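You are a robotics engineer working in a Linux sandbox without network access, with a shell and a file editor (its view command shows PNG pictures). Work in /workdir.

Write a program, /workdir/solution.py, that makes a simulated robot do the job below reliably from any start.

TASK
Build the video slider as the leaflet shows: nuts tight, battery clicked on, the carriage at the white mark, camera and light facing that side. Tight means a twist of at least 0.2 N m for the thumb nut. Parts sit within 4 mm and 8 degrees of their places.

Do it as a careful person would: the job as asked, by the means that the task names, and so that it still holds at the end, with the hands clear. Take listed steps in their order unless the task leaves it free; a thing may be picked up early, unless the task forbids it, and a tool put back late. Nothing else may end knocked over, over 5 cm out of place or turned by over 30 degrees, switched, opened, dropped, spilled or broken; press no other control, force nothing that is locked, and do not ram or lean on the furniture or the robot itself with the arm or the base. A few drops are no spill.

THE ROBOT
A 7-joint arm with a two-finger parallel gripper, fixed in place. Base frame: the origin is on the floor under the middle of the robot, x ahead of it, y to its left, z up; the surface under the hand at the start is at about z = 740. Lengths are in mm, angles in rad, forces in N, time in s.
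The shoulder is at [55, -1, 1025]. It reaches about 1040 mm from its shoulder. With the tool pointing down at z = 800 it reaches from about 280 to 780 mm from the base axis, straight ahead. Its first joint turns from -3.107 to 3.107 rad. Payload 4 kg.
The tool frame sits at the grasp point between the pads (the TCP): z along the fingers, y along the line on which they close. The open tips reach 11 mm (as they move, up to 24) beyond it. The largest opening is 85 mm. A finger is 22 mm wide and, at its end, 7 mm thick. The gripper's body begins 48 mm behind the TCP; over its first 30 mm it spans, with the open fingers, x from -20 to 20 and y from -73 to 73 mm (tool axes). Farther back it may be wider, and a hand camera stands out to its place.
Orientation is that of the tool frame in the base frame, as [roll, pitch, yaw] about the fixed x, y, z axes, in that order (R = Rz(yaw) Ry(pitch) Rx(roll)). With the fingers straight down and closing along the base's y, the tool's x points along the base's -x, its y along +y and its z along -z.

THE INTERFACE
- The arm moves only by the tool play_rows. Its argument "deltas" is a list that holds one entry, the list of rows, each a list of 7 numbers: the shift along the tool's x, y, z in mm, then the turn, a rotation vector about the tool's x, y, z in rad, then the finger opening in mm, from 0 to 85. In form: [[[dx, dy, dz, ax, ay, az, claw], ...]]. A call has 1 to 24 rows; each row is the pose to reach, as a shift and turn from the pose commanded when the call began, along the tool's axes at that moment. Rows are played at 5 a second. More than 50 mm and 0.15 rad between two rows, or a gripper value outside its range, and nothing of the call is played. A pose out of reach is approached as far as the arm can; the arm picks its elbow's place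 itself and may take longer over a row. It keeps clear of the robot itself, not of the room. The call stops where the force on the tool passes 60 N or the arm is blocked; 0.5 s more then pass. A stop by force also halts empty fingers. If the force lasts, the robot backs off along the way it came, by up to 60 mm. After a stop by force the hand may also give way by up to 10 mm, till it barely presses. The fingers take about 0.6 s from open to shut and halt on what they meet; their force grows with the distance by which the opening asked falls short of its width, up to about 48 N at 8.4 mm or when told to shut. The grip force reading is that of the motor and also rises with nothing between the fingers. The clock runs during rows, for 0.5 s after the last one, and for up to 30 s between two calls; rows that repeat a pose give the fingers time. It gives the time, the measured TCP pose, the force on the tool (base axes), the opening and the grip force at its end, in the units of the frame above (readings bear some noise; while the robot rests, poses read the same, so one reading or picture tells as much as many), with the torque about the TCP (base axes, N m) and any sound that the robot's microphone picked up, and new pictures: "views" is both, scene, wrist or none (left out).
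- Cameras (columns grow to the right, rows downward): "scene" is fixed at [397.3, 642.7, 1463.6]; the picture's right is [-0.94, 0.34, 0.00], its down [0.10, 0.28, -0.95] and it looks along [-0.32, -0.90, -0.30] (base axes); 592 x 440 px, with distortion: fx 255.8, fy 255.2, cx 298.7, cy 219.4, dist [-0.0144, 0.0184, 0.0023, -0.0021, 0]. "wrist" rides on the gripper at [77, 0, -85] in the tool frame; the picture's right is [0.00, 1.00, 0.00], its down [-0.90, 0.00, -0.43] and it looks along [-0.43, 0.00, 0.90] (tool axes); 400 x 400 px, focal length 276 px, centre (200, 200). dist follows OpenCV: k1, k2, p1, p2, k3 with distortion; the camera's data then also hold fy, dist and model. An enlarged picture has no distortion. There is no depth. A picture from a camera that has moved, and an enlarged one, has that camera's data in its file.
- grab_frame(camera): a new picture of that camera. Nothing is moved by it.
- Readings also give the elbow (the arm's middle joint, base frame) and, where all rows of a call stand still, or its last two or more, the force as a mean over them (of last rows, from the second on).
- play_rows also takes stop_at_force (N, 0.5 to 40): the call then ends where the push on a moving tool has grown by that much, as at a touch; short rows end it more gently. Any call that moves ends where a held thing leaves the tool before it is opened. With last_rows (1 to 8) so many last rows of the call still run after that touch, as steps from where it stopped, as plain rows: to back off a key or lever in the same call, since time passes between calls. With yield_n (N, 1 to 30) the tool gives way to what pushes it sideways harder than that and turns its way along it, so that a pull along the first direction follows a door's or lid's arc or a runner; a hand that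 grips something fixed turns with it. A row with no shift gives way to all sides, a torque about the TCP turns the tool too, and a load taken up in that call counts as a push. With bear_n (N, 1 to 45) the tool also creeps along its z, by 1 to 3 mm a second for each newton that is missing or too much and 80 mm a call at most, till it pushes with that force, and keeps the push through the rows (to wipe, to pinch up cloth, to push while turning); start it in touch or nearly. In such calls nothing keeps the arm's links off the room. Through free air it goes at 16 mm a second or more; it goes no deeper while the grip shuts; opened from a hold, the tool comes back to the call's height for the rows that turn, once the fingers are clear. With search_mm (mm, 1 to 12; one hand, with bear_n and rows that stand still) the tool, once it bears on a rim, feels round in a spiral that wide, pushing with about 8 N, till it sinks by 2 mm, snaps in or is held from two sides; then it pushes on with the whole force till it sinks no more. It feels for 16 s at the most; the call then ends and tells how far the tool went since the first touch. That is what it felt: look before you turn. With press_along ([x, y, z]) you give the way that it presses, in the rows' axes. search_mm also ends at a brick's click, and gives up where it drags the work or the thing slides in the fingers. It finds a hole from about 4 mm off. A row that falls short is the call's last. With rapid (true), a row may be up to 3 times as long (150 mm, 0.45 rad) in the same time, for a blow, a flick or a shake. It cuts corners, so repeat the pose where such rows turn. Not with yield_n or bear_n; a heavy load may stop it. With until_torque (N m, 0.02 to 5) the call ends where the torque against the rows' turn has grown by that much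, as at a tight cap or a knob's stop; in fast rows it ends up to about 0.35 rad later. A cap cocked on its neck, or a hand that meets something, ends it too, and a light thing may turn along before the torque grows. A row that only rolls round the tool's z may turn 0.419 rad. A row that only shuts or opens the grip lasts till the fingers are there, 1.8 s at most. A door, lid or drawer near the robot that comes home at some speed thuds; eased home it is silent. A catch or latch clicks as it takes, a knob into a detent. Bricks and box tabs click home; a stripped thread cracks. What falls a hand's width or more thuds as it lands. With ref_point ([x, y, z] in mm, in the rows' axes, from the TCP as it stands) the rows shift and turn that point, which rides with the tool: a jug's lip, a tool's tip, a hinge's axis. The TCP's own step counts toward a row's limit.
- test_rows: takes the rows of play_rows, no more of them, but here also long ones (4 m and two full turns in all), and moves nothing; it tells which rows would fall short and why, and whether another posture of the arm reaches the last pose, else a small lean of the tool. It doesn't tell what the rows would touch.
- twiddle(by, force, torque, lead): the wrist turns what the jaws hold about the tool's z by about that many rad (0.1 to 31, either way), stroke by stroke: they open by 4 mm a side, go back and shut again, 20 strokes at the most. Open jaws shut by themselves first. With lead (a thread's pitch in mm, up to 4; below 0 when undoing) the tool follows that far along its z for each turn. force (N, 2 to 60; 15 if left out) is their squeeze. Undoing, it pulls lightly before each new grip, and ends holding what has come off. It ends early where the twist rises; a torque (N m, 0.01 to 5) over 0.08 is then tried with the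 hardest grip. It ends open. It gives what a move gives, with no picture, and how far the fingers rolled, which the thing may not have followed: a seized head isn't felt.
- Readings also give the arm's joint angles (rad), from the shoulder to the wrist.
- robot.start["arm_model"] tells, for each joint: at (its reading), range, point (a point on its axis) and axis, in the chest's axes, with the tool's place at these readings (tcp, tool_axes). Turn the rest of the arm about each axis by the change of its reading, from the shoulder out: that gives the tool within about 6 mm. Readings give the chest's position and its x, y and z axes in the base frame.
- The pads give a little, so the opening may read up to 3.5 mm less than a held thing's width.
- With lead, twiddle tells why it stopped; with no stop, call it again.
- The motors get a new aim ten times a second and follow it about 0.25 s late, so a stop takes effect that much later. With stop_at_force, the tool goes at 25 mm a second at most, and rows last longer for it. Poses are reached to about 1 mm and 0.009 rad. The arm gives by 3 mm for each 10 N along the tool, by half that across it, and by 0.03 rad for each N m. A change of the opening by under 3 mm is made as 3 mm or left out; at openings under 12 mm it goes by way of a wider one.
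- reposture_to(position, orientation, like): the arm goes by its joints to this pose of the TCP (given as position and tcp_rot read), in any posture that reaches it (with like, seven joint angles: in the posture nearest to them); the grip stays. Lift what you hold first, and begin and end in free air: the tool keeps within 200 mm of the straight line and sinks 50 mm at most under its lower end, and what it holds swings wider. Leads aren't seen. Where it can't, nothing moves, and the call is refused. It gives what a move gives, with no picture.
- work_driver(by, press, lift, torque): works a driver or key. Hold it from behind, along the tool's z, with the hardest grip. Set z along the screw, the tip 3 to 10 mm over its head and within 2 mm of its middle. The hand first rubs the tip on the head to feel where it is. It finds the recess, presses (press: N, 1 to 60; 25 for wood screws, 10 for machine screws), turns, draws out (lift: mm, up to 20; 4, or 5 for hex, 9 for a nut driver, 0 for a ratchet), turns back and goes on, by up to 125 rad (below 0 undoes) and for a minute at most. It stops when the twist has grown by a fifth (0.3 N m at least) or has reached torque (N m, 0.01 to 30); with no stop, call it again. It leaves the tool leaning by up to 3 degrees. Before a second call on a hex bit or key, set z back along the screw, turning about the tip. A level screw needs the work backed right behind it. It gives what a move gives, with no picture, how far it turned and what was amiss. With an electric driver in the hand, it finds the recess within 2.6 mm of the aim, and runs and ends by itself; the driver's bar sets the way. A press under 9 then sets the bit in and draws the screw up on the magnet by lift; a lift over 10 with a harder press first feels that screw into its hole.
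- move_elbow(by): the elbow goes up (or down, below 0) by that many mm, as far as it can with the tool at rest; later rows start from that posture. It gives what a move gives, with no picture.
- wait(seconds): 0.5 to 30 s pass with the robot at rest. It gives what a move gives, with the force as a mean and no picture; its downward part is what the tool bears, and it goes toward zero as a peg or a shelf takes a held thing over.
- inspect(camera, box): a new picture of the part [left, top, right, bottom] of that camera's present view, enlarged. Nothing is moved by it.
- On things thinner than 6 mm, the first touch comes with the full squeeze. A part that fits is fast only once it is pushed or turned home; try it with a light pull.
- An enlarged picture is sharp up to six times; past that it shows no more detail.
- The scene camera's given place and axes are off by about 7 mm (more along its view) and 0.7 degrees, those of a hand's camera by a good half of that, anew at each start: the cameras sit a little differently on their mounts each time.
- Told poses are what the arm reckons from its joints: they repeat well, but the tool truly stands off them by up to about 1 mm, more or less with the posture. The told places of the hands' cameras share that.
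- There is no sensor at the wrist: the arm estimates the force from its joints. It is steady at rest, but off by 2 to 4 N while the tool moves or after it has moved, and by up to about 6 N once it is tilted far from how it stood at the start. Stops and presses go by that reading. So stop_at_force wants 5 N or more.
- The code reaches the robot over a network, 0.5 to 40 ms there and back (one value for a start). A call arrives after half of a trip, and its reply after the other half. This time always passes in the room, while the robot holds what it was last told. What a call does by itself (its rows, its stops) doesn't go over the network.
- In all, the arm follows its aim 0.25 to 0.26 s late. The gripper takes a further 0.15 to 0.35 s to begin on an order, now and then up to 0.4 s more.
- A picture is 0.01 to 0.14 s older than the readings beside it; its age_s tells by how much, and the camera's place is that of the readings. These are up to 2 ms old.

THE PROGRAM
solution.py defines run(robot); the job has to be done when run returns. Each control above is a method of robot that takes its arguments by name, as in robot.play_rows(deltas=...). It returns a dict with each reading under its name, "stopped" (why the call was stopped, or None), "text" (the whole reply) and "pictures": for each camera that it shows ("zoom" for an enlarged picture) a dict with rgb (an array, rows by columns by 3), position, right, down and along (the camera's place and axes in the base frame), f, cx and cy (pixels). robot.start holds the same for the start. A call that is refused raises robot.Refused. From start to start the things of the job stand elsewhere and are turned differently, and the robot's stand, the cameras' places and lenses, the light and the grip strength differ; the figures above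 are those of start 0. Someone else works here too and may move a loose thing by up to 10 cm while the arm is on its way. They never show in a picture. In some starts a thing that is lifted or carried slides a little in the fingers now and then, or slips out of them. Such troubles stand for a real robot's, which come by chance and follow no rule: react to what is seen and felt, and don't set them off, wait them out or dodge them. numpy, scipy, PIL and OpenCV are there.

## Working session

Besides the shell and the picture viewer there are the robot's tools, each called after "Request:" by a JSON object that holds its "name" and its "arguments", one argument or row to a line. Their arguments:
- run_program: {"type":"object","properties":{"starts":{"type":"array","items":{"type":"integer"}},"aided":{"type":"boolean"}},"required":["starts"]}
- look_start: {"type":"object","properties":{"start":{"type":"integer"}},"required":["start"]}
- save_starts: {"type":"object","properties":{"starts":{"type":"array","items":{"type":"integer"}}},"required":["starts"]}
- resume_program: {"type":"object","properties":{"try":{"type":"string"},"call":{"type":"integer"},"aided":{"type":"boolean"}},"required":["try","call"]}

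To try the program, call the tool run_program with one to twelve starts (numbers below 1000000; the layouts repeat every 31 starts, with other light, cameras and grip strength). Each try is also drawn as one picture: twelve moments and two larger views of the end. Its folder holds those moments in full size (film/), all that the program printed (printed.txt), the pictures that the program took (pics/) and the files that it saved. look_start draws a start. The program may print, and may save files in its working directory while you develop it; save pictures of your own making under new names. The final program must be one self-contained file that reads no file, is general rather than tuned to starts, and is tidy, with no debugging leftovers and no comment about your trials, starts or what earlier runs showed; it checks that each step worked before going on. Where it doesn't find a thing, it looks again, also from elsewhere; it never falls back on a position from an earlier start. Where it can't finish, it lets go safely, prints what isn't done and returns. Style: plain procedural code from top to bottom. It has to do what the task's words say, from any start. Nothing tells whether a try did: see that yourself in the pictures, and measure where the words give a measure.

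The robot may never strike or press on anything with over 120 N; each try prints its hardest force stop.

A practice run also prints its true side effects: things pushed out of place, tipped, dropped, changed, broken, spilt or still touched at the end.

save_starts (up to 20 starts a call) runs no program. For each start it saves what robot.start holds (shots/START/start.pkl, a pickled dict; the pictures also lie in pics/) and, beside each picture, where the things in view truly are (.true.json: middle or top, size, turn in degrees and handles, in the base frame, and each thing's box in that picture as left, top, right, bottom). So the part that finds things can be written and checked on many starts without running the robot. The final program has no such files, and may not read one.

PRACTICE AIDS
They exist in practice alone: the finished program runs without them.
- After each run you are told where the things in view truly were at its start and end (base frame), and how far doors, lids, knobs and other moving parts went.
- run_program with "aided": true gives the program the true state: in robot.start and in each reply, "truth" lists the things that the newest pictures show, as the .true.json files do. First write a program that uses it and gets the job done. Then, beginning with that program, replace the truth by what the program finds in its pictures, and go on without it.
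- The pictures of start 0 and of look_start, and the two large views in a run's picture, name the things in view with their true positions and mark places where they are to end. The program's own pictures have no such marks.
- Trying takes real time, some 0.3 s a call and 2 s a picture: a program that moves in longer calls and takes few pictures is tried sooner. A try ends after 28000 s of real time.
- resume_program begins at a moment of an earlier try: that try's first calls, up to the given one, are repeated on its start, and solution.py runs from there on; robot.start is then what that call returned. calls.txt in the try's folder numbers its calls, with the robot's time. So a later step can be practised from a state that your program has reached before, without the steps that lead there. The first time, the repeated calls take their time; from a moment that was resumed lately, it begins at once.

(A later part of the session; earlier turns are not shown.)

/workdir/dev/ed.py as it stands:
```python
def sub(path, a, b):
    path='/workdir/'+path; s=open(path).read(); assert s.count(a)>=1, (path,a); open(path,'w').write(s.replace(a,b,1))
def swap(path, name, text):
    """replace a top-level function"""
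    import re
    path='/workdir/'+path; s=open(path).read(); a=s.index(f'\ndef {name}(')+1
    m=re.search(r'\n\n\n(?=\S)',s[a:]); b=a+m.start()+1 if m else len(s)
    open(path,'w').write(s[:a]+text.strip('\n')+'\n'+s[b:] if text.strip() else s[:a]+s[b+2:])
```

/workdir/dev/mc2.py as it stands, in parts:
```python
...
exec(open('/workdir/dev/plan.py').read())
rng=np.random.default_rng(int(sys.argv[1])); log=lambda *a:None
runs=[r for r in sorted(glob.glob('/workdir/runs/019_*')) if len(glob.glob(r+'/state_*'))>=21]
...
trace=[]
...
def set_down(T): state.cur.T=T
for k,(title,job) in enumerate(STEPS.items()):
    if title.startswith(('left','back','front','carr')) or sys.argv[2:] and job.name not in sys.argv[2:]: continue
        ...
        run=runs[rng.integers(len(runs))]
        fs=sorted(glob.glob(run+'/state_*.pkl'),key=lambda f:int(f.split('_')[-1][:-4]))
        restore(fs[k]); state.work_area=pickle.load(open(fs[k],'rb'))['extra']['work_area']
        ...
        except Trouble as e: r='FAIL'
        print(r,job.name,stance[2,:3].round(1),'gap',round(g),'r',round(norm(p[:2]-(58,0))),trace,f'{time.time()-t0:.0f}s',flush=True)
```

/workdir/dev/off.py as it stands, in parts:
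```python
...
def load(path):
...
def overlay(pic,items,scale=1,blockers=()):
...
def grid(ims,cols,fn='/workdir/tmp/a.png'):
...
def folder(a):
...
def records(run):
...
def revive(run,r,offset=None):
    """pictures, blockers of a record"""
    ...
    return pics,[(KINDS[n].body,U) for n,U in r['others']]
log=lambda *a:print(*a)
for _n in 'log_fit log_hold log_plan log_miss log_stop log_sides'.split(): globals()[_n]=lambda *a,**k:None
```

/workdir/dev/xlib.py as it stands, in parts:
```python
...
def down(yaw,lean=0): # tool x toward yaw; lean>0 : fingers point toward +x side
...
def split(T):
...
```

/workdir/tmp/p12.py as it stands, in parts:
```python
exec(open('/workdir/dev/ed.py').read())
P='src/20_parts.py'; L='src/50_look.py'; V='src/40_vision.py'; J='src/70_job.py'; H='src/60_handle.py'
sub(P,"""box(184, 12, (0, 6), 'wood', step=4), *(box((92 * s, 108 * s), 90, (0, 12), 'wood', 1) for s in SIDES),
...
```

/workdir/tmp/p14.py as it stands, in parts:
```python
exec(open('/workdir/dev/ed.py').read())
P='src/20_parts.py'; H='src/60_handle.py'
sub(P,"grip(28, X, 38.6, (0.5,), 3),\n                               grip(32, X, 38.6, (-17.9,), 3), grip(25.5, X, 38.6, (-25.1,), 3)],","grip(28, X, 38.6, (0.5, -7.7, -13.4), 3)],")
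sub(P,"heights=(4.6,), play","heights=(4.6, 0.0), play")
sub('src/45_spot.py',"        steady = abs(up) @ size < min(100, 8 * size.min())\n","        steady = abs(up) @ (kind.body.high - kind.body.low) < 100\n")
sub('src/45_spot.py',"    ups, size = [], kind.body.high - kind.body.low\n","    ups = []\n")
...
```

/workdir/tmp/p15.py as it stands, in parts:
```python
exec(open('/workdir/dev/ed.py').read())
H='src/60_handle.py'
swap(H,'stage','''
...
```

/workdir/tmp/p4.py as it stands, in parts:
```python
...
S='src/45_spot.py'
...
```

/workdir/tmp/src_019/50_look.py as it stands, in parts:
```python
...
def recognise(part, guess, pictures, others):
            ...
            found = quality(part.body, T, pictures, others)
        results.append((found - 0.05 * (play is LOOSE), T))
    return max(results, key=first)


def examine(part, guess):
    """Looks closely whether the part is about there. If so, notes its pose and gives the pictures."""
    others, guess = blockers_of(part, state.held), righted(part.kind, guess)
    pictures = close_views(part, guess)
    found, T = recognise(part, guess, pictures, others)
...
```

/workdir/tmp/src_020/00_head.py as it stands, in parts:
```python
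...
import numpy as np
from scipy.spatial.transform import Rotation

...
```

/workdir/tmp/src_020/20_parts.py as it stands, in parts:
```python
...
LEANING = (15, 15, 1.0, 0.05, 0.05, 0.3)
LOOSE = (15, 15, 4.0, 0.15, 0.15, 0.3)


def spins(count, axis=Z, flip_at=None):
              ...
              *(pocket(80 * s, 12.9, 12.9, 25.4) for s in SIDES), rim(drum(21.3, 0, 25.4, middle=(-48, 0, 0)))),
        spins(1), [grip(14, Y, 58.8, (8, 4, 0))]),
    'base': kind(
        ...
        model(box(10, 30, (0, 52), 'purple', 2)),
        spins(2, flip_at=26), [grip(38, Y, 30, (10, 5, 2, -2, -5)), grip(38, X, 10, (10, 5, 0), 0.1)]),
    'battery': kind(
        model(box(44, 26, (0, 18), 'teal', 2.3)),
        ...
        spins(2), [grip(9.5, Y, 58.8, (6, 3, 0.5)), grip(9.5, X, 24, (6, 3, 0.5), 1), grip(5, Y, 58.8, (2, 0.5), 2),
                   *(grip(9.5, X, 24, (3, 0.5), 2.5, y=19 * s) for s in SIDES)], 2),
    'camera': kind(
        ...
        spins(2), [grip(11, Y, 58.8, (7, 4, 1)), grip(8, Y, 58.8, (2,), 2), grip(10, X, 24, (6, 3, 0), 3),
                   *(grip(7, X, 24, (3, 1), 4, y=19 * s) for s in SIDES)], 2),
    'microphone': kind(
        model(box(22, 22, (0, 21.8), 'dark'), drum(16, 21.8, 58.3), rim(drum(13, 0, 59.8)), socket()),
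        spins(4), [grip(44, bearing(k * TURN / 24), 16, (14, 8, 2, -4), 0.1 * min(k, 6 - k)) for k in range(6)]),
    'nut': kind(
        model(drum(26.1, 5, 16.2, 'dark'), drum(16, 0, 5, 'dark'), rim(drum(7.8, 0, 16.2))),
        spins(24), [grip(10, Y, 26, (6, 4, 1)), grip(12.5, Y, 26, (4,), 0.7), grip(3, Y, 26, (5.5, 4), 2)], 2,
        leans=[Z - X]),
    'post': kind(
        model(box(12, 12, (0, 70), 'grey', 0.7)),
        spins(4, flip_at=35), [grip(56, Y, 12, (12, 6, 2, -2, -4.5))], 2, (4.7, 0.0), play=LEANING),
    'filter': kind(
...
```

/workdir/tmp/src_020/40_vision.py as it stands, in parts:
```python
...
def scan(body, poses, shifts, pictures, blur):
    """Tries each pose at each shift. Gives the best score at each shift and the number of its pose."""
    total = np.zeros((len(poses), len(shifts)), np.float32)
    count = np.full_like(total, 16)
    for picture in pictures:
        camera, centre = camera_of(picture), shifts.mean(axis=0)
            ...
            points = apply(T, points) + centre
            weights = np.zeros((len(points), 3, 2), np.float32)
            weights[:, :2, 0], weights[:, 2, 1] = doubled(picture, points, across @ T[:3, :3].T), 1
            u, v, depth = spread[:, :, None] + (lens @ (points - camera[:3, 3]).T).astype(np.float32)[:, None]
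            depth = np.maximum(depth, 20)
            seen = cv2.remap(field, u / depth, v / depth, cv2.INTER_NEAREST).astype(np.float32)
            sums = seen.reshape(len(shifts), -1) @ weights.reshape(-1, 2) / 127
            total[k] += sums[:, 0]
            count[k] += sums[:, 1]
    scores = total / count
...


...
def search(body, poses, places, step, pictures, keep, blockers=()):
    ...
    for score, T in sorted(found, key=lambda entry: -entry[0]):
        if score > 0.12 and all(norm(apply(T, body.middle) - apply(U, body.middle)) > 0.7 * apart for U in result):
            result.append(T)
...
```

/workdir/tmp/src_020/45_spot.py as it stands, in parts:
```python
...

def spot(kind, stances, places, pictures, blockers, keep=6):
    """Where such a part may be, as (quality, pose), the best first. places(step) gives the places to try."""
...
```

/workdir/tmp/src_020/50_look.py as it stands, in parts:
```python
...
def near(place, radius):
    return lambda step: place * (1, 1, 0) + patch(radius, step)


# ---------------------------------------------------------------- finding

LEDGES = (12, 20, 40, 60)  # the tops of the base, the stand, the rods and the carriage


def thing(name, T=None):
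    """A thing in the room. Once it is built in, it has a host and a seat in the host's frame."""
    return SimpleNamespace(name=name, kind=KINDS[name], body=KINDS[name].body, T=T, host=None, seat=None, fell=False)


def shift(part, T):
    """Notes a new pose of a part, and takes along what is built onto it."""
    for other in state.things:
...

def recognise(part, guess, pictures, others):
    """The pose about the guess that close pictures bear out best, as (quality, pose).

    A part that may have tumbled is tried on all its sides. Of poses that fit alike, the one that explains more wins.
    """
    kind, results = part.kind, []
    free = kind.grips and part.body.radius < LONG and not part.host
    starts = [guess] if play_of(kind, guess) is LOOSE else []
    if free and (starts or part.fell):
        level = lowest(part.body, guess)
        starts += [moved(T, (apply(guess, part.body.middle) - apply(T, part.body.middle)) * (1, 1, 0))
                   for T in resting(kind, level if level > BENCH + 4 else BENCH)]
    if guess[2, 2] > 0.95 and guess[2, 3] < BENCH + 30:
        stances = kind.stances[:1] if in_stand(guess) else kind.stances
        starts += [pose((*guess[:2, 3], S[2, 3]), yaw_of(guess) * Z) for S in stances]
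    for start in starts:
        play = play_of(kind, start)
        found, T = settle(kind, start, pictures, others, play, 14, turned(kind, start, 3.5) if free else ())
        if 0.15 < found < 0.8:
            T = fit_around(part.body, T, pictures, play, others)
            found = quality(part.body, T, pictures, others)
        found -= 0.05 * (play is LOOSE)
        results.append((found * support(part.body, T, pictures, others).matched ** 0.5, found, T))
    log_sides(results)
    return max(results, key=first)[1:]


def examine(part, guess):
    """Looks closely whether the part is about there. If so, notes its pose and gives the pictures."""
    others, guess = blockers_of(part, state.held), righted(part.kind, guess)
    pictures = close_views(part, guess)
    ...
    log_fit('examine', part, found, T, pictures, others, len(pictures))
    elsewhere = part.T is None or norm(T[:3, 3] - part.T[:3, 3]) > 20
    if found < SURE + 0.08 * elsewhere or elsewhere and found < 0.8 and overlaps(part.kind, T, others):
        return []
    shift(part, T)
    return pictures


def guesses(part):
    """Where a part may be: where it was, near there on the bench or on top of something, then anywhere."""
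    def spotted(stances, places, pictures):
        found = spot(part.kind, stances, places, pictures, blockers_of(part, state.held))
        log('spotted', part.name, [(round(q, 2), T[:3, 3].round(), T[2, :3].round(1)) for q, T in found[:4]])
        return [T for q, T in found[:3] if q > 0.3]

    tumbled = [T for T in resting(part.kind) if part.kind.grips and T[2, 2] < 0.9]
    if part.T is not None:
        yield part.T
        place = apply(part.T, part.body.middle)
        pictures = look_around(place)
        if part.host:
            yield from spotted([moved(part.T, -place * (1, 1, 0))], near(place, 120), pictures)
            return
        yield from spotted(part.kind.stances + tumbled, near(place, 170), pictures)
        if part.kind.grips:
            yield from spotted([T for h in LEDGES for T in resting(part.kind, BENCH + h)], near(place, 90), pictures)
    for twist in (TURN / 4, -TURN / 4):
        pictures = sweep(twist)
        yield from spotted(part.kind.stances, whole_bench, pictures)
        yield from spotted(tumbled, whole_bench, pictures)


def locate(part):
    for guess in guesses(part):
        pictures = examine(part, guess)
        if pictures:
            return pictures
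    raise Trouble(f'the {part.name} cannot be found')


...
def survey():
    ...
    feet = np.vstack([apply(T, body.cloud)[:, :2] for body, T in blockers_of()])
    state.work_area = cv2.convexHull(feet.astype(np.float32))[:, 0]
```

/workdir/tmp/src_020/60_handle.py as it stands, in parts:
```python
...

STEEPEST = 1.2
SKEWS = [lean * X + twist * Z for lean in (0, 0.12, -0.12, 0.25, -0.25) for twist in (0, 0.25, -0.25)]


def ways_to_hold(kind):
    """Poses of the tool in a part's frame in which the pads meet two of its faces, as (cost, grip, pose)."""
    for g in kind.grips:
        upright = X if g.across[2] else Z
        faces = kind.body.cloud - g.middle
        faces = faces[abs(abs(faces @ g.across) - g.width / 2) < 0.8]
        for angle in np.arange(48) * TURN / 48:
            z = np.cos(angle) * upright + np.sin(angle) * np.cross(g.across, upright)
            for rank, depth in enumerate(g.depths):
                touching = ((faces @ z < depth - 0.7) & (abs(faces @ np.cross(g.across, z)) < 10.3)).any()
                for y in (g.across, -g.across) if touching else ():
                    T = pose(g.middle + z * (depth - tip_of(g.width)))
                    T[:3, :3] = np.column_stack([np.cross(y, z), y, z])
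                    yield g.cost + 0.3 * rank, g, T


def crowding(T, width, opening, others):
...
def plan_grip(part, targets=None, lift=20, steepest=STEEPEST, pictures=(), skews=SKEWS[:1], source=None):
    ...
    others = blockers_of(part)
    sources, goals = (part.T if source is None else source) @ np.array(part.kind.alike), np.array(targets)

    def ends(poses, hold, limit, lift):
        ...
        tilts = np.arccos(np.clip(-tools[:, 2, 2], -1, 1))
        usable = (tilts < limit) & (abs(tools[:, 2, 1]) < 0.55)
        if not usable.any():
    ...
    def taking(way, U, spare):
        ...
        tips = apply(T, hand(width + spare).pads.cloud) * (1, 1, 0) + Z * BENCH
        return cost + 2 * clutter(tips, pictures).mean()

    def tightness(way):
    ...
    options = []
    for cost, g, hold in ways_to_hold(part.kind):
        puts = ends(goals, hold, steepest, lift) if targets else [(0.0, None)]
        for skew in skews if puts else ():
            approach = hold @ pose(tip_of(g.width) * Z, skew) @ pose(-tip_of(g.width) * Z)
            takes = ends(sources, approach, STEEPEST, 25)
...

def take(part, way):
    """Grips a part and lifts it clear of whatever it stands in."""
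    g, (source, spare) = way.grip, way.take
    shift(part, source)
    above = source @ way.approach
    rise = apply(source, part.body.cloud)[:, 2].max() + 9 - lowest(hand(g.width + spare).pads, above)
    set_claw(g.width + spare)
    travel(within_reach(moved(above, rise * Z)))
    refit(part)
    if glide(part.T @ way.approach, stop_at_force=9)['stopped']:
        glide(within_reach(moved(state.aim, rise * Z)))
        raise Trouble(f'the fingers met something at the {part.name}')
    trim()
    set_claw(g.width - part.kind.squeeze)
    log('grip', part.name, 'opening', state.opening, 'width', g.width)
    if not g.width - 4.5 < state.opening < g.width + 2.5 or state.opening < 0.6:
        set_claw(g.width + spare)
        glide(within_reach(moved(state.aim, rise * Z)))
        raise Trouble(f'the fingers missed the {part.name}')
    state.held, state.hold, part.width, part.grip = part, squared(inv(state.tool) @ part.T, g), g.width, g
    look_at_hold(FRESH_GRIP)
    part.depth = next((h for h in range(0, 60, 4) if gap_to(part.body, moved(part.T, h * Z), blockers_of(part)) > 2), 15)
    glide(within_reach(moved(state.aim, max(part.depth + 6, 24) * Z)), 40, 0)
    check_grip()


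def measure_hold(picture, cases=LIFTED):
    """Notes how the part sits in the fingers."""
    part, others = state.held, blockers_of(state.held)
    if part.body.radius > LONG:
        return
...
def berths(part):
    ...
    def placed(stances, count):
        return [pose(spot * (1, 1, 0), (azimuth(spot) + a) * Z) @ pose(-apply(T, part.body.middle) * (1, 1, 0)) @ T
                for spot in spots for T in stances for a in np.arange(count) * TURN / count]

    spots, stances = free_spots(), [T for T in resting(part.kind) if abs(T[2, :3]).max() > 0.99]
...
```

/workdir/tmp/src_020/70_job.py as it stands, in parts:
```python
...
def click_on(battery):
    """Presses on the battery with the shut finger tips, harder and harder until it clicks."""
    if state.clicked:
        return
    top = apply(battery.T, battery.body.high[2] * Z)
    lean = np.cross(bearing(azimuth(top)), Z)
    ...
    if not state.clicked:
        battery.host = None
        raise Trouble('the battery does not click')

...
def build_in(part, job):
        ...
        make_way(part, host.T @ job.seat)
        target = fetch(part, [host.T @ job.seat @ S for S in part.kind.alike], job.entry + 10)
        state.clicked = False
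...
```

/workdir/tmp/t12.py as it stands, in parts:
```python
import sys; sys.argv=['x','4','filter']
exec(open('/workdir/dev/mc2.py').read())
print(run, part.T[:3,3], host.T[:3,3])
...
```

```bash
cd /workdir && export OMP_NUM_THREADS=1 && cat > tmp/p16.py <<'E'
exec(open('/workdir/dev/ed.py').read())
# --- vision
sub('src/40_vision.py','''    """Tries each pose at each shift. Gives the best score at each shift and the number of its pose."""''',
'''    """Tries each pose at each shift. Gives the best score at each shift and the number of its pose.

    A match counts less where it holds for the edges of one direction only.
    """''')
sub('src/40_vision.py','''            weights = np.zeros((len(points), 3, 2), np.float32)
            weights[:, :2, 0], weights[:, 2, 1] = doubled(picture, points, across @ T[:3, :3].T), 1
''','''            ways, weights = doubled(picture, points, across @ T[:3, :3].T), np.zeros((len(points), 3, 4), np.float32)
            weights[:, :2, 0], weights[:, 2, 1] = ways, 1
            weights[:, :2, 2:] = ways[:, :, None] * (ways - ways.mean(axis=0))[:, None]
''')
sub('src/40_vision.py','''weights.reshape(-1, 2) / 127
            total[k] += sums[:, 0]
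''','''weights.reshape(-1, 4) / 127
            total[k] += sums[:, 0] - 0.6 * np.hypot(sums[:, 2], sums[:, 3])
''')
sub('src/40_vision.py','if score > 0.12 and','if score > 0.08 and')
swap('src/45_spot.py','resting','''
def resting(kind, level=BENCH, leans=None):
    """The different ways in which a part can lie on a level surface, the upright one first."""
    size, ups, taken = kind.body.high - kind.body.low, [], np.zeros((0, 3))
    for up in unit(np.array([Z, X, Y, -X, -Y, -Z, *(leans or kind.leans)])):
        if abs(up) @ size < 90 and not (norm((taken - up) * np.maximum(size, 20), axis=1) < 10).any():
            ups.append(up)
            taken = np.vstack([taken, up @ np.array(kind.alike)[:, :3, :3]])
    return [pose(Z * (level - (kind.body.cloud @ up).min()), swing(up, Z) if up[2] > -1 else X * np.pi) for up in ups]
''')
sub('src/45_spot.py','''def spot(kind,''','''def any_way_up(kind, middle, pictures, blockers):
    """The likeliest poses of a part that may lean on something, with its middle about that place."""
    def refined(T):
        return fit(body, T, pictures, (10, 10, 10, 0.3, 0.3, 0.3), blockers, np.geomspace(6, 0.6, 9))

    body = kind.body
    leans = [np.sqrt(1 - z * z) * bearing(2.4 * k) + z * Z for k, z in enumerate(spaced(-1, 1, 0.002))]
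    poses = [U for T in resting(kind, leans=leans) for U in turned(kind, moved(T, -apply(T, body.middle)), 5)]
    shifts = np.vstack([middle + patch(15, 5) + height * Z for height in range(-15, 16, 5)])
    fits = [refined(T) for _, T in peaks(body, poses, shifts, pictures[-4:], 6, 7, 8)]
    best = max(fits, key=lambda T: quality(body, T, pictures, blockers))
    return [best] + [refined(best @ pose(body.middle, np.pi * axis) @ pose(-body.middle)) for axis in (X, Y, Z)]


def spot(kind,''')
sub('src/50_look.py','''        found -= 0.05 * (play is LOOSE)
        results.append((found * support(part.body, T, pictures, others).matched ** 0.5, found, T))
    log_sides(results)
    return max(results, key=first)[1:]
''','''        results.append((found - 0.05 * (play is LOOSE), T))
    found, T = max(results, key=first)
    if part.fell and not part.host and 0.2 < found < 0.72:
        results += [(quality(part.body, U, pictures, others) - 0.08, U)
                    for U in any_way_up(kind, apply(T, part.body.middle), pictures, others)]
    log_sides([(q * support(part.body, T, pictures, others).matched ** 0.5, q, T) for q, T in results])
    return max(results, key=lambda entry: entry[0] * support(part.body, entry[1], pictures, others).matched ** 0.5)
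''')
E
python3 tmp/p16.py && cat > dev/t4.py <<'E'
"""re-run recognise on logged examine records: t4.py RUN:START:n ..."""
exec(open('/workdir/dev/off.py').read())
def log_sides(results): print('  ', *[f'{s:.1f} {q:.2f} {T[2,:3].round(1)} |' for s, q, T in sorted(results, key=first)[::-1][:4]])
ims=[]
for a in sys.argv[1:]:
    run=folder(a.rsplit(':',1)[0]); r=records(run)[int(a.split(':')[2])]; pics,others=revive(run,r)
    state.things=[thing(n,U) for n,U in r['others']]; part=thing(r['name'],r['before']); part.fell=True
    pics=pics if r['name']=='rod' else pics[:2]
    t=time.time(); q,T=recognise(part,r['T'],pics,others); print(a,r['name'],round(r['q'],2),'->',round(q,2),T[2,:3].round(2),apply(T,part.body.middle).round(1),'overlap',[n for n,U in r['others'] if overlaps(part.kind,T,[(KINDS[n].body,U)])],f'{time.time()-t:.0f}s')
    ims+=[overlay(p,[(part.body,T)],.8,others) for p in pics[:2]]
grid(ims,4)
E
python3 dev/t4.py 20:38:93 20:38:94 20:48:66 20:33:34 20:33:36 20:37:66; python3 -c "
exec(open('/workdir/dev/off.py').read())
for n,k in KINDS.items():
    if k.grips: print(n,len(resting(k)),end='; ')"
```

```text
   8.3 0.54 [0. 1. 0.] | 8.1 0.53 [0. 1. 0.] | 7.0 0.42 [ 0.1  0.9 -0.4] | 6.6 0.40 [-0.1 -0.9 -0.4] |
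20:38:93 carriage 0.37 -> 0.54 [0.02 1.   0.01] [ 487.4 -422.2  770.1] overlap [] 17s
   17.7 0.71 [0.  0.6 0.8] | 13.4 0.59 [-0.  -0.6  0.8] | 8.6 0.39 [ 0.  -0.6 -0.8] | 8.6 0.39 [-0.   0.6 -0.8] |
20:38:94 carriage 0.47 -> 0.71 [0.   0.65 0.76] [ 490.4 -418.2  769.2] overlap [] 15s
   9.7 0.56 [-0.   1.  -0.1] | 9.7 0.59 [-0. -1. -0.] | 9.7 0.59 [ 0.  1. -0.] | 9.6 0.59 [-0. -1. -0.] |
20:48:66 carriage 0.42 -> 0.56 [-0.03  0.99 -0.13] [ 467.2 -367.5  778.5] overlap [] 15s
   5.5 0.82 [ 0. -0.  1.] | 2.5 0.46 [ 0. -0.  1.] |
20:33:34 rod 0.35 -> 0.82 [ 0. -0.  1.] [ 358.2 -352.7  747. ] overlap ['rack'] 2s
   6.5 0.72 [ 0. -0.  1.] | 4.1 0.53 [-0.1  0.2  1. ] | 4.1 0.53 [ 0.1 -0.2  1. ] | 4.1 0.53 [ 0.1  0.2 -1. ] |
20:33:36 rod 0.74 -> 0.72 [ 0. -0.  1.] [ 360.5 -353.5  746.7] overlap ['carriage'] 5s
   2.4 0.35 [ 1.  0. -0.] | 1.3 0.23 [1. 0. 0.] | 1.1 0.18 [-0.7 -0.5  0.6] | 1.0 0.17 [0.6 0.5 0.6] |
20:37:66 nut 0.36 -> 0.35 [ 1.    0.   -0.03] [ 394.3 -447.5  812.5] overlap [] 4s
carriage 4; rod 1; windscreen 3; riser 4; drive 3; battery 3; level 3; clamp 4; camera 8; light 6; saddle 4; microphone 3; nut 4; post 2; filter 3; 
```

```bash
cd /workdir && export OMP_NUM_THREADS=1 && cat > tmp/p17.py <<'E'
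exec(open('/workdir/dev/ed.py').read())
swap('src/45_spot.py','any_way_up','''
def any_way_up(kind, middle, pictures, blockers):
    """The likeliest poses of a part that may lean on something, with its middle about that place."""
    def refined(T):
        return fit(body, T, pictures, (10, 10, 10, 0.3, 0.3, 0.3), blockers, np.geomspace(1.3 * step, 0.6, 10))

    body = kind.body
    step = max(np.median(body.high - body.low) / 8, 4)
    leans = [np.sqrt(1 - z * z) * bearing(2.4 * k) + z * Z for k, z in enumerate(spaced(-1, 1, 0.002))]
    poses = [U for T in resting(kind, leans=leans) for U in turned(kind, moved(T, -apply(T, body.middle)), step)]
    shifts = np.vstack([middle + patch(4 * step, step) + k * step * Z for k in range(-4, 5)])
    fits = [refined(T) for _, T in peaks(body, poses, shifts, pictures[-4:], step, 1.5 * step, 12)]
    best = max(fits, key=lambda T: quality(body, T, pictures, blockers))
    return [best] + [refined(best @ pose(body.middle, np.pi * axis) @ pose(-body.middle)) for axis in (X, Y, Z)]
''')
E
python3 tmp/p17.py; python3 dev/t4.py 20:38:93 20:38:95 20:48:66 20:48:67
```

```text
   8.3 0.54 [0. 1. 0.] | 8.1 0.53 [0. 1. 0.] | 6.9 0.59 [-0.1 -0.9 -0.3] | 6.3 0.59 [ 0.   1.  -0.3] |
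20:38:93 carriage 0.37 -> 0.54 [0.02 1.   0.01] [ 487.4 -422.2  770.1] overlap [] 15s
   11.2 0.60 [ 0. -1. -0.] | 11.0 0.59 [-0.  1. -0.] | 8.3 0.55 [-0. -1.  0.] | 7.7 0.58 [-0.  -0.9 -0.3] |
20:38:95 carriage 0.4 -> 0.6 [ 0.03 -1.   -0.02] [ 508.7 -437.   787.1] overlap [] 13s
   10.5 0.58 [-0.1  1.  -0.1] | 9.7 0.59 [-0. -1. -0.] | 9.7 0.59 [ 0.  1. -0.] | 9.6 0.59 [-0. -1. -0.] |
20:48:66 carriage 0.42 -> 0.58 [-0.05  0.99 -0.13] [ 461.2 -364.6  736.9] overlap [] 15s
   7.1 0.33 [-0. -0. -1.] | 6.1 0.29 [ 0.1 -0.  -1. ] | -0.1 -0.01 [-0. -0.  1.] | -0.8 -0.05 [-0.  1. -0.] |
20:48:67 carriage 0.2 -> 0.33 [-0.02 -0.04 -1.  ] [ 500.5 -409.7  772.9] overlap [] 15s
```

View /workdir/tmp/a.png

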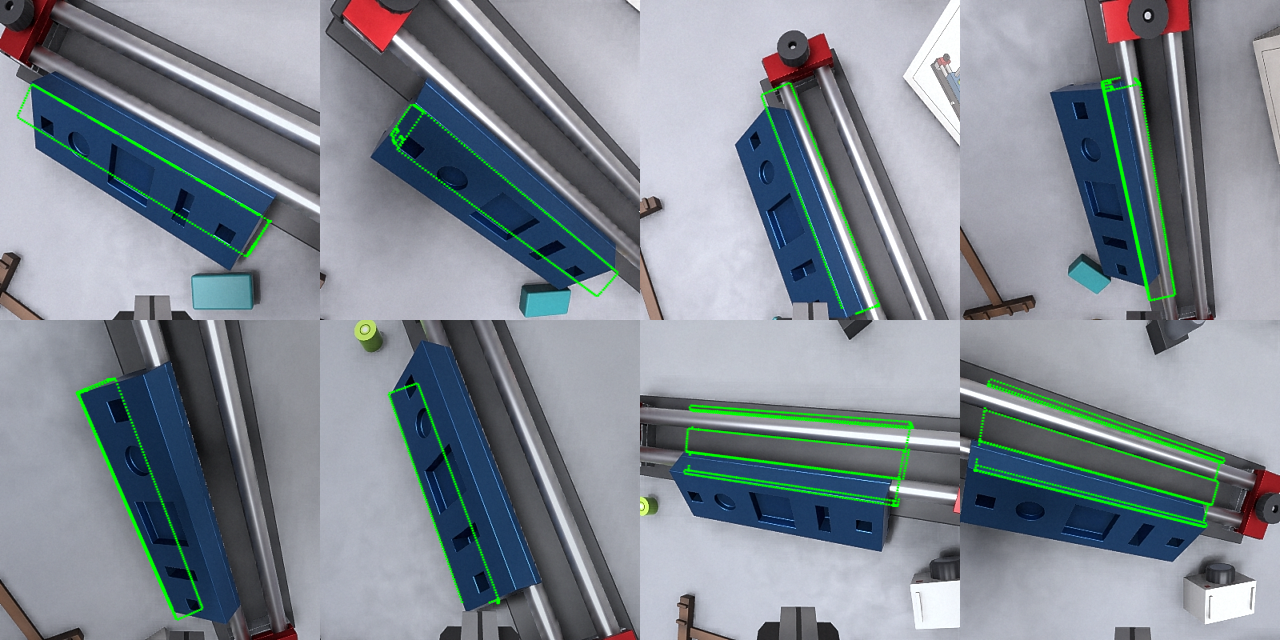

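```bash
cd /workdir && export OMP_NUM_THREADS=1 && cat > tmp/p18.py <<'E'
exec(open('/workdir/dev/ed.py').read())
swap('src/45_spot.py','any_way_up','''
def evidence(body, T, pictures, blockers):
    """Like the quality, but of two poses that fit alike, the one that explains more gets more."""
    return quality(body, T, pictures, blockers) * support(body, T, pictures, blockers).matched ** 0.5


def any_way_up(kind, middle, pictures, blockers):
    """The likeliest pose of a part that may lean on something, with its middle about that place."""
    def best_fit(starts):
        fits = [fit(body, T, pictures, ANY_WAY, blockers, np.geomspace(1.3 * step, 0.6, 9)) for T in starts]
        return max(fits, key=lambda T: evidence(body, T, pictures, blockers) * (lowest(body, T) > BENCH - 3))

    body = kind.body
    step = max(np.median(body.high - body.low) / 8, 4)
    leans = [np.sqrt(1 - z * z) * bearing(2.4 * k) + z * Z for k, z in enumerate(spaced(-1, 1, 0.002))]
    shifts = np.vstack([middle + patch(4 * step, step) + k * step * Z for k in range(-4, 5)])
    turns = [turned(kind, moved(T, -apply(T, body.middle)), step) for T in resting(kind, leans=leans)]
    T = best_fit([peaks(body, poses, shifts, pictures, step, step, 1)[0][1] for poses in turns])
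    return best_fit([T @ pose(body.middle, np.pi * axis) @ pose(-body.middle) for axis in (0 * X, X, Y, Z)])
''')
sub('src/20_parts.py','''LOOSE = (15, 15, 4.0, 0.15, 0.15, 0.3)
''','''LOOSE = (15, 15, 4.0, 0.15, 0.15, 0.3)
ANY_WAY = (10, 10, 10, 0.3, 0.3, 0.3)
''')
swap('src/50_look.py','recognise','''
def recognise(part, guess, pictures, others):
    """The pose about the guess that close pictures bear out best, as (quality, pose).

    A part that may have tumbled is tried on all its sides, and at last at every slant. An odd pose needs more proof.
    """
    def best():
        T, doubt = max(results, key=lambda entry: (1 - entry[1]) * evidence(body, entry[0], pictures, others))
        return quality(body, T, pictures, others) - doubt, T

    kind, body, results = part.kind, part.body, []
    free = kind.grips and body.radius < LONG and not part.host
    starts = [guess] if play_of(kind, guess) is LOOSE else []
    if free and (starts or part.fell):
        level = lowest(body, guess)
        starts += [moved(T, (apply(guess, body.middle) - apply(T, body.middle)) * (1, 1, 0))
                   for T in resting(kind, level if level > BENCH + 4 else BENCH)]
    if guess[2, 2] > 0.95 and guess[2, 3] < BENCH + 30:
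        stances = kind.stances[:1] if in_stand(guess) else kind.stances
        starts += [pose((*guess[:2, 3], S[2, 3]), yaw_of(guess) * Z) for S in stances]
    for start in starts:
        play = play_of(kind, start)
        found, T = settle(kind, start, pictures, others, play, 14, turned(kind, start, 3.5) if free else ())
        results.append((fit_around(body, T, pictures, play, others) if 0.15 < found < 0.8 else T, 0.06 * (play is LOOSE)))
    found, T = best()
    if part.fell and not part.host and 0.2 < found < 0.72:
        results.append((any_way_up(kind, apply(T, body.middle), pictures[-4:], others), 0.08))
    log_sides([(evidence(body, T, pictures, others), quality(body, T, pictures, others), T) for T, _ in results])
    return best()
''')
E
python3 tmp/p18.py; python3 dev/t4.py 20:38:93 20:38:95 20:48:66 20:48:67 20:33:36
```

```text
   19.5 0.79 [0.  0.6 0.8] | 9.1 0.59 [0. 1. 0.] | 8.8 0.58 [0. 1. 0.] | 5.4 0.37 [-0. -0.  1.] |
20:38:93 carriage 0.37 -> 0.71 [0.   0.65 0.76] [ 490.3 -418.2  769. ] overlap [] 41s
   20.0 0.90 [0.  0.6 0.8] | 12.2 0.65 [ 0. -1. -0.] | 12.0 0.64 [-0.  1. -0.] | 9.1 0.60 [-0. -1.  0.] |
20:38:95 carriage 0.4 -> 0.82 [0.   0.64 0.76] [ 490.2 -418.5  768.7] overlap [] 36s
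   23.1 0.91 [-0.   0.7  0.7] | 10.5 0.64 [-0. -1. -0.] | 10.5 0.64 [ 0.  1. -0.] | 10.4 0.64 [-0. -1. -0.] |
20:48:66 carriage 0.42 -> 0.83 [-0.    0.7   0.72] [ 476.  -377.6  769.7] overlap [] 42s
   8.2 0.38 [-0. -0. -1.] | 8.1 0.46 [-0.   0.8  0.6] | 7.2 0.34 [ 0.1 -0.  -1. ] | 0.2 0.04 [-0. -0.  1.] |
20:48:67 carriage 0.2 -> 0.32 [-0.02 -0.04 -1.  ] [ 500.5 -409.7  772.9] overlap [] 36s
   6.6 0.72 [-0.  0.  1.] | 6.5 0.72 [ 0. -0.  1.] | 3.9 0.51 [ 0. -0.  1.] |
20:33:36 rod 0.74 -> 0.72 [ 0. -0.  1.] [ 360.5 -353.5  746.7] overlap ['carriage'] 5s
```

```bash
cd /workdir && export OMP_NUM_THREADS=1 && cat > dev/t5.py <<'E'
"""re-run the near search on raw pictures: t5.py RUN:START record call_from call_to"""
exec(open('/workdir/dev/off.py').read())
import re
run=folder(sys.argv[1]); r=records(run)[int(sys.argv[2])]; revive(run,r)
S=pickle.load(open(sorted(glob.glob(run+'/state_*'))[0],'rb')); gap=np.mean(S['gaps'],axis=0)
calls=[int(l.split()[0]) for l in open(run+'/calls.txt') if re.search('grab_frame|inspect',l)]
fs=sorted((f for f in glob.glob(run+'/pics/*.png') if '/000_' not in f),key=lambda f:int(f.split('/')[-1].split('_')[0]))
pics=[]; state.opening=r['pictures'][0]['opening']; state.held=None
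for c,f in zip(calls,fs):
    if int(sys.argv[3])<=c<=int(sys.argv[4]):
        d=json.load(open(f[:-3]+'json')); d['rgb']=cv2.imread(f)[...,::-1]
        told=pose(d['position'],Rotation.from_matrix(np.column_stack([d['right'],d['down'],d['along']])).as_rotvec())
        state.tool=moved(told,gap[:3],gap[3:])@inv(NOMINAL_MOUNT); state.camera_gaps=[gap]; pics.append(develop(d))
state.things=[thing(n,U) for n,U in r['others']]; part=thing(r['name'],r['before']); part.fell=True
look_around=lambda p:pics
def sweep(t): raise SystemExit
t=time.time()
for g in guesses(part): print(g[:3,3].round(),g[2,:3].round(1),round(time.time()-t))
E
python3 dev/t5.py 20:37 64 480 491 | cut -c1-400
```

```text
[ 385. -476.  740.] [0. 0. 1.] 0
spotted nut [(np.float64(0.38), array([ 349., -488.,  751.]), array([ 1. , -0. ,  0.1])), (np.float64(0.36), array([ 377., -460.,  751.]), array([ 1.,  0., -0.])), (np.float64(0.24), array([ 350., -445.,  750.]), array([ 1.,  0., -0.])), (np.float64(0.2), array([ 241., -361.,  757.]), array([-0. , -0.1, -1. ]))]
[ 349. -488.  751.] [ 1.  -0.   0.1] 5
[ 377. -460.  751.] [ 1.  0. -0.] 5
spotted nut [(np.float64(0.33), array([ 401., -422.,  814.]), array([ 1. ,  0. , -0.1])), (np.float64(0.33), array([ 381., -491.,  813.]), array([1., 0., 0.])), (np.float64(0.33), array([ 446., -421.,  814.]), array([ 1., -0.,  0.])), (np.float64(0.33), array([ 383., -473.,  769.]), array([-0.7,  0. ,  0.7]))]
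[ 401. -422.  814.] [ 1.   0.  -0.1] 22
[ 381. -491.  813.] [1. 0. 0.] 22
[ 446. -421.  814.] [ 1. -0.  0.] 22
```

```bash
cd /workdir && export OMP_NUM_THREADS=1 && cat > tmp/p19.py <<'E'
exec(open('/workdir/dev/ed.py').read())
sub('src/50_look.py','''LEDGES = (12, 20, 40, 60)  # the tops of the base, the stand, the rods and the carriage


''','')
sub('src/50_look.py','''    return lambda step: place * (1, 1, 0) + patch(radius, step)
''','''    return lambda step: place * (1, 1, 0) + patch(radius, step)


def ledges(part, level):
    """The places near a part where the top of some other thing could bear it at about that level."""
    def places(step):
        shifts = near(apply(part.T, part.body.middle), 120)(step)
        points = np.vstack([apply(T, body.cloud) for body, T in blockers_of(part, *named('leaflet'))])
        to_top, to_wall = (KDTree(points[points[:, 2] > level + h, :2]).query(shifts[:, :2])[0] for h in (-4, 10))
        return shifts[(to_top < 18) & (to_wall > 5)]

    return places
''')
sub('src/00_head.py','from scipy.spatial.transform','from scipy.spatial import KDTree\nfrom scipy.spatial.transform')
swap('src/50_look.py','guesses','''
def guesses(part):
    """Where a part may be: where it was, near there on the bench or on top of something, then anywhere."""
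    def spotted(*searches):
        others = blockers_of(part, state.held)
        found = [entry for stances, places in searches for entry in spot(kind, stances, places, pictures, others)]
        found.sort(key=first, reverse=True)
        log('spotted', part.name, [(round(q, 2), T[:3, 3].round(), T[2, :3].round(1)) for q, T in found[:4]])
        for _ in range(3):
            if found and found[0][0] > 0.3:
                best = found[0][1]
                found = [(q, T) for q, T in found if norm(apply(T - best, kind.body.middle)) > 25]
                yield best

    kind = part.kind
    tumbled = [T for T in resting(kind) if kind.grips and T[2, 2] < 0.9]
    if part.T is not None:
        yield part.T
        place = apply(part.T, kind.body.middle)
        pictures = look_around(place)
        if part.host:
            yield from spotted(([moved(part.T, -place * (1, 1, 0))], near(place, 120)))
            return
        yield from spotted((kind.stances + tumbled, near(place, 170)))
        if kind.grips:
            yield from spotted(*[(resting(kind, level), ledges(part, level)) for level in BENCH + np.arange(12, 140, 8)])
    for twist in (TURN / 4, -TURN / 4):
        pictures = sweep(twist)
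        yield from spotted((kind.stances, whole_bench))
        yield from spotted((tumbled, whole_bench))
''')
E
python3 tmp/p19.py; sed -i 's/^log=lambda \*a:print(\*a)/log=lambda *a:print(*[str(x).replace("np.float64","").replace("array","") for x in a])/' dev/off.py; python3 dev/t5.py 20:37 64 480 491 | cut -c1-300
```

```text
[ 385. -476.  740.] [0. 0. 1.] 0
spotted nut [((0.38), ([ 349., -488.,  751.]), ([ 1. , -0. ,  0.1])), ((0.36), ([ 377., -460.,  751.]), ([ 1.,  0., -0.])), ((0.24), ([ 350., -445.,  750.]), ([ 1.,  0., -0.])), ((0.2), ([ 241., -361.,  757.]), ([-0. , -0.1, -1. ]))]
[ 349. -488.  751.] [ 1.  -0.   0.1] 5
[ 377. -460.  751.] [ 1.  0. -0.] 5
spotted nut [((0.63), ([ 384., -475.,  773.]), ([-0.6,  0. ,  0.8])), ((0.5), ([ 388., -479.,  770.]), ([-0.2,  0.2,  1. ])), ((0.38), ([ 388., -480.,  774.]), ([-0.2,  0.1,  1. ])), ((0.34), ([ 382., -473.,  779.]), ([-0.6,  0. ,  0.8]))]
[ 384. -475.  773.] [-0.6  0.   0.8] 28
[ 352. -442.  765.] [ 1. -0.  0.] 28
[ 372. -451.  790.] [ 1.  0. -0.] 28
```

```bash
cd /workdir && export OMP_NUM_THREADS=1 && cat > tmp/p20.py <<'E'
exec(open('/workdir/dev/ed.py').read())
P='src/20_parts.py'
sub(P,"spins(1), [grip(14, Y, 58.8, (8, 4, 0))]),","spins(1), [grip(14, Y, 58.8, (8, 4, 0, -3), abs(x) / 10, x) for x in (0, 30, -30)]),")
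sub(P,"""        spins(2, flip_at=26), [grip(38, Y, 30, (10, 5, 2, -2, -5)), grip(38, X, 10, (10, 5, 0), 0.1)]),""",
"""        spins(2, flip_at=26),
        [grip(38, Y, 30, (10, 5, 2, -2, -5)), grip(38, X, 10, (10, 5, 0), 0.1), grip(26, Z, 52, (2, -5), 3)]),""")
sub(P,"""                   *(grip(9.5, X, 24, (3, 0.5), 2.5, y=19 * s) for s in SIDES)], 2),""",
"""                   *(grip(9.5, X, 24, (3, 0.5), 2.5, y=19 * s) for s in SIDES), grip(7.75, Z, 15.5, (4, -3), 3)], 2),""")
sub(P,"""                   *(grip(7, X, 24, (3, 1), 4, y=19 * s) for s in SIDES)], 2),""",
"""                   *(grip(7, X, 24, (3, 1), 4, y=19 * s) for s in SIDES), grip(9.75, Z, 19.5, (4, -3), 4)], 2),""")
sub(P,"""        spins(4), [grip(44, bearing(k * TURN / 24), 16, (14, 8, 2, -4), 0.1 * min(k, 6 - k)) for k in range(6)]),""",
"""        spins(4), [*(grip(44, bearing(k * TURN / 24), 16, (14, 8, 2, -4), 0.1 * min(k, 6 - k)) for k in range(6)),
                   grip(11, Y, 22, (6, 0), 4), grip(29.5, Z, 59, (5, 2), 4)]),""")
sub(P,"""        spins(24), [grip(10, Y, 26, (6, 4, 1)), grip(12.5, Y, 26, (4,), 0.7), grip(3, Y, 26, (5.5, 4), 2)], 2,
        leans=[Z - X]),""","""        spins(24), [grip(10, Y, 26, (6, 4, 1)), grip(12.5, Y, 26, (4,), 0.7), grip(3, Y, 26, (5.5, 4), 2),
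                    grip(8.1, Z, 16.2, (4, -2), 3)], 2, leans=[Z - X]),""")
sub(P,"""        spins(4, flip_at=35), [grip(56, Y, 12, (12, 6, 2, -2, -4.5))], 2, (4.7, 0.0), play=LEANING),""",
"""        spins(4, flip_at=35), [grip(56, Y, 12, (12, 6, 2, -2, -4.5)), grip(35, Z, 70, (3, 0), 3)], 2, (4.7, 0.0),
        play=LEANING),""")

L='src/50_look.py'
swap(L,'thing','''
def thing(name, T=None):
    """A thing in the room. Once it is built in, it has a host and a seat in the host's frame."""
    kind = KINDS[name]
    return SimpleNamespace(name=name, kind=kind, body=kind.body, alike=kind.alike, T=T, host=None, seat=None,
                           fell=False, misses=[])
''')
sub(L,'''    elsewhere = part.T is None or norm(T[:3, 3] - part.T[:3, 3]) > 20
    if found < SURE + 0.08 * elsewhere or elsewhere and found < 0.8 and overlaps(part.kind, T, others):
        return []
    shift(part, T)
''','''    elsewhere = part.T is None or norm(apply(T - part.T, part.body.middle)) > 20
    doubtful = elsewhere and found < (0.7 if part.fell else 0.8) and overlaps(part.kind, T, others)
    if doubtful or found < SURE + 0.08 * elsewhere:
        return []
    if part.alike is not part.kind.alike:
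        T = max((T @ S for S in part.kind.alike), key=lambda U: U[:3, 2] @ part.T[:3, 2])
    shift(part, T)
''')

H='src/60_handle.py'
swap(H,'ways_to_hold','''
def ways_to_hold(kind):
    """Poses of the tool in a part's frame in which the pads meet two of its faces, as (cost, grip, bite, pose)."""
    for g in kind.grips:
        upright = X if g.across[2] else Z
        faces = kind.body.cloud - g.middle
        faces = faces[abs(abs(faces @ g.across) - g.width / 2) < 0.8]
        for angle in np.arange(48) * TURN / 48:
            z = np.cos(angle) * upright + np.sin(angle) * np.cross(g.across, upright)
            nearest = (faces @ z)[abs(faces @ np.cross(g.across, z)) < 10.3].min(initial=np.inf)
            for rank, depth in enumerate(g.depths):
                for y in (g.across, -g.across) if depth - nearest > LEAST_BITE else ():
                    T = pose(g.middle + z * (depth - tip_of(g.width)))
                    T[:3, :3] = np.column_stack([np.cross(y, z), y, z])
                    yield g.cost + 0.3 * rank, g, depth - nearest, T
''')
sub(H,"STEEPEST = 1.2\n","STEEPEST = 1.2\nLEAST_BITE = 0.7\n")
sub(H,"np.array(part.kind.alike), np.array(targets)","np.array(part.alike), np.array(targets)")
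sub(H,"(abs(tools[:, 2, 1]) < 0.55)","(abs(tools[:, 2, 1]) < 0.8)")
sub(H,"""        return cost + 2 * clutter(tips, pictures).mean()
""","""        misses = sum(abs(M[:3, 1] @ T[:3, 1]) > 0.9 and M[:3, 2] @ T[:3, 2] > 0.95 for M in part.misses)
        return cost + 2 * clutter(tips, pictures).mean() + misses ** 2
""")
sub(H,"""    for cost, g, hold in ways_to_hold(part.kind):
        puts = ends(goals, hold, steepest, lift) if targets else [(0.0, None)]
        for skew in skews if puts else ():
""","""    for cost, g, bite, hold in ways_to_hold(part.kind):
        puts = ends(goals, hold, steepest, lift) if targets else [(0.0, None)]
        for skew in (s for s in skews if puts and bite - norm(s) * min(g.width / 2, 12) > LEAST_BITE):
""")
swap(H,'take','''
def take(part, way):
    """Grips a part and lifts it clear of whatever it stands in."""
    def give_up(reason):
        part.misses.append(state.aim)
        set_claw(g.width + spare)
        glide(within_reach(moved(state.aim, back)))
        raise Trouble(f'the fingers {reason} the {part.name}')

    g, (source, spare) = way.grip, way.take
    shift(part, source)
    T = source @ way.approach
    back = Z - T[2, 1] * T[:3, 1]
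    back *= (apply(source, part.body.cloud)[:, 2].max() + 9 - lowest(hand(g.width + spare).pads, T)) / back[2]
    set_claw(g.width + spare)
    travel(within_reach(moved(T, back)))
    refit(part)
    if glide(part.T @ way.approach, stop_at_force=9)['stopped']:
        give_up('met something at')
    trim()
    set_claw(g.width - part.kind.squeeze)
    log('grip', part.name, 'opening', state.opening, 'width', g.width)
    if not max(g.width - 4.5, 0.6) < state.opening < g.width + 2.5 + 15 * norm(turn_of(inv(way.hold) @ way.approach)):
        give_up('missed')
    state.held, state.hold, part.width, part.grip = part, squared(inv(state.tool) @ part.T, g), g.width, g
    look_at_hold(FRESH_GRIP)
    part.depth = next((h for h in range(0, 60, 4) if gap_to(part.body, moved(part.T, h * Z), blockers_of(part)) > 2), 15)
    glide(within_reach(moved(state.aim, max(part.depth + 6, 24) * Z)), 40, 0)
    check_grip()
''')
sub(H,"""        return [pose(spot * (1, 1, 0), (azimuth(spot) + a) * Z) @ pose(-apply(T, part.body.middle) * (1, 1, 0)) @ T
                for spot in spots for T in stances for a in np.arange(count) * TURN / count]
""","""        poses = [pose(spot * (1, 1, 0), (azimuth(spot) + a) * Z) @ pose(-apply(T, part.body.middle) * (1, 1, 0)) @ T
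                 for spot in spots for T in stances for a in np.arange(count) * TURN / count]
        return [T for T in poses if gap_to(part.body, T, blockers_of(part)) > 4]
""")
swap(H,'fetch','''
def clear_away(other, part):
    """Takes a loose part out of the way of another; the big carriage is only shifted. Tells whether it could."""
    pictures = locate(other)
    if other.name != 'carriage':
        return stage(other, pictures)

    def leeway(shifted):
        T = moved(other.T, shifted)
        return min(gap_to(other.body, T, [(part.body, part.T)]), 5 * gap_to(other.body, T, blockers_of(other, part)))

    best = max(patch(84, 7), key=lambda shifted: leeway(shifted) - 0.08 * norm(shifted))
    way = plan_grip(other, [moved(other.T, best)], pictures=pictures) if norm(best) > 6 else None
    if way:
        take(other, way)
        set_down(way.target)
    return bool(way)


def hinders(other, part):
    """Whether the part could be gripped if that other one were gone."""
    lying, other.T = other.T, None
    way = plan_grip(part)
    other.T = lying
    return bool(way)


def fetch(part, targets, lift):
    """Takes a part so that it can go to one of the targets, and gives that target.

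    A part that lies too far off or on its side is first stood on a free spot, and so is one that is in its way.
    """
    for attempt in range(6):
        pictures = locate(part)
        for other in state.things if part.fell and not attempt else ():
            loose = other is not part and other.T is not None and not other.host and other.name != 'leaflet'
            if loose and gap_to(part.body, part.T, [(other.body, other.T)]) < 10:
                examine(other, other.T)
        way = plan_grip(part, targets, lift, 0.6, pictures)
        if way:
            take(part, way)
            return way.target
        neighbours = [t for t in loose_near(part.body, part.T, part) if t.kind.play is FLAT]
        culprits = [] if plan_grip(part) else (t for t in neighbours if hinders(t, part))
        if not (any(clear_away(t, part) for t in culprits) or stage(part, pictures)
                or any(clear_away(t, part) for t in neighbours)):
            break
    raise Trouble(f'the {part.name} cannot be gripped')
''')
J='src/70_job.py'
sub(J,"for S in part.kind.alike], job.entry","for S in part.alike], job.entry")
sub(J,'''    """Presses on the battery with the shut finger tips, harder and harder until it clicks."""''',
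'''    """Presses on the battery with the shut finger tips, harder and harder until it clicks.

    Its two faces look the same, so one that has tumbled and will not click is taken to be upside down.
    """''')
sub(J,"""        battery.host = None
""","""        if battery.fell:
            battery.alike, battery.T = spins(2), righted(battery.kind, battery.T) @ battery.kind.alike[-1]
        battery.host = None
""")
E
python3 tmp/p20.py
cat > dev/t6.py <<'E'
"""plan the fetch for a logged examine record: t6.py RUN:START:n[:r] ..."""
src=open('/workdir/dev/mc2.py').read().split('for k,(title')[0].replace('int(sys.argv[1])','0'); exec(src)
examine=lambda *a:None
for a in sys.argv[1:]:
    b=a.split(':'); run=folder(':'.join(b[:2])); r=records(run)[int(b[2])]; pics,others=revive(run,r)
    fs=sorted(glob.glob(run+'/state_*.pkl'),key=lambda f:int(f.split('_')[-1][:-4]))
    f=[f for f in fs if int(f.split('_')[-1][:-4])<pics[0].call][-1]; restore(f); state.work_area=pickle.load(open(f,'rb'))['extra']['work_area']
    part=min([t for t in named(r['name'])],key=lambda t:any(n==t.name and np.allclose(U,t.T,atol=3) for n,U in r['others']))
    part.fell=True; part.T=recognise(part,r['T'],pics[:2],others)[1] if 'r' in b[3:] else r['T']
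    job=next(j for t,j in STEPS.items() if j.name==part.name and t not in state.built); host=state.built[job.host]
    if 'f' in b[3:]: part.alike,part.T=spins(2),part.T@part.kind.alike[-1]
    if 'k' in b[3:]: named('rack')[0].T=None; c=named('carriage')[0]; c.T=moved(c.T,unit((c.T-part.T)[:3,3]*(1,1,0))*-gap_to(part.body,part.T,[(c.body,c.T)]))
    trace.clear(); t0=time.time()
    try: fetch(part,[host.T@job.seat@S for S in part.alike],job.entry+10); res='ok'
    except Trouble as e: res='FAIL'
    print(a,res,part.name,r['T'][2,:3].round(1),trace,f'{time.time()-t0:.0f}s',flush=True)
E
grep -E "examine clamp" runs/020_start41/log.txt | head -4 | cut -c1-100; python3 dev/t6.py 20:37:51 20:34:91 20:33:36:k 20:44:168:f 20:38:94:r 20:48:66:r
```

```text
#248 524s fit35 examine clamp q 0.98 [510.3 -258.6 740] 2 [0.27 0.35 -0.22]
#263 557s fit38 examine clamp q 0.89 [424.4 -407.6 751.6] 2 [-0.06 -0.09 -0.28]
#301 625s fit44 examine clamp q 0.90 [424.7 -407.7 751.9] 2 [0.17 -0.3 -0.15]
#309 647s fit46 examine clamp q 0.90 [424.7 -407.8 751.6] 2 [0.13 -0.39 -0.46]
20:37:51 ok clamp [ 0. -0. -1.] ['car w59 0.00>0.00', 'cla w59 0.38>1.18', 'cla w59 1.05>0.52'] 13s
20:34:91 ok drive [ 1. -0. -0.] ['dri w52 0.26>0.26', 'dri w30 0.65>0.92', 'dri w30 0.00>0.00'] 3s
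20:33:36:k ok rod [-0.  0.  1.] ['car w59 0.00>0.00', 'rod w15 0.00>0.00'] 3s
20:44:168:f ok battery [-0. -0.  1.] ['bat w26 0.52>1.05', 'bat w26 0.79>0.79', 'bat w26 0.00>0.00'] 5s
20:38:94:r ok carriage [ 0. -1.  0.] ['car w59 0.45>0.00s', 'car w59 0.00>0.00'] 2s
20:48:66:r ok carriage [-0.  1. -0.] ['car w59 0.76>0.65s', 'car w59 0.00>0.00'] 2s
```

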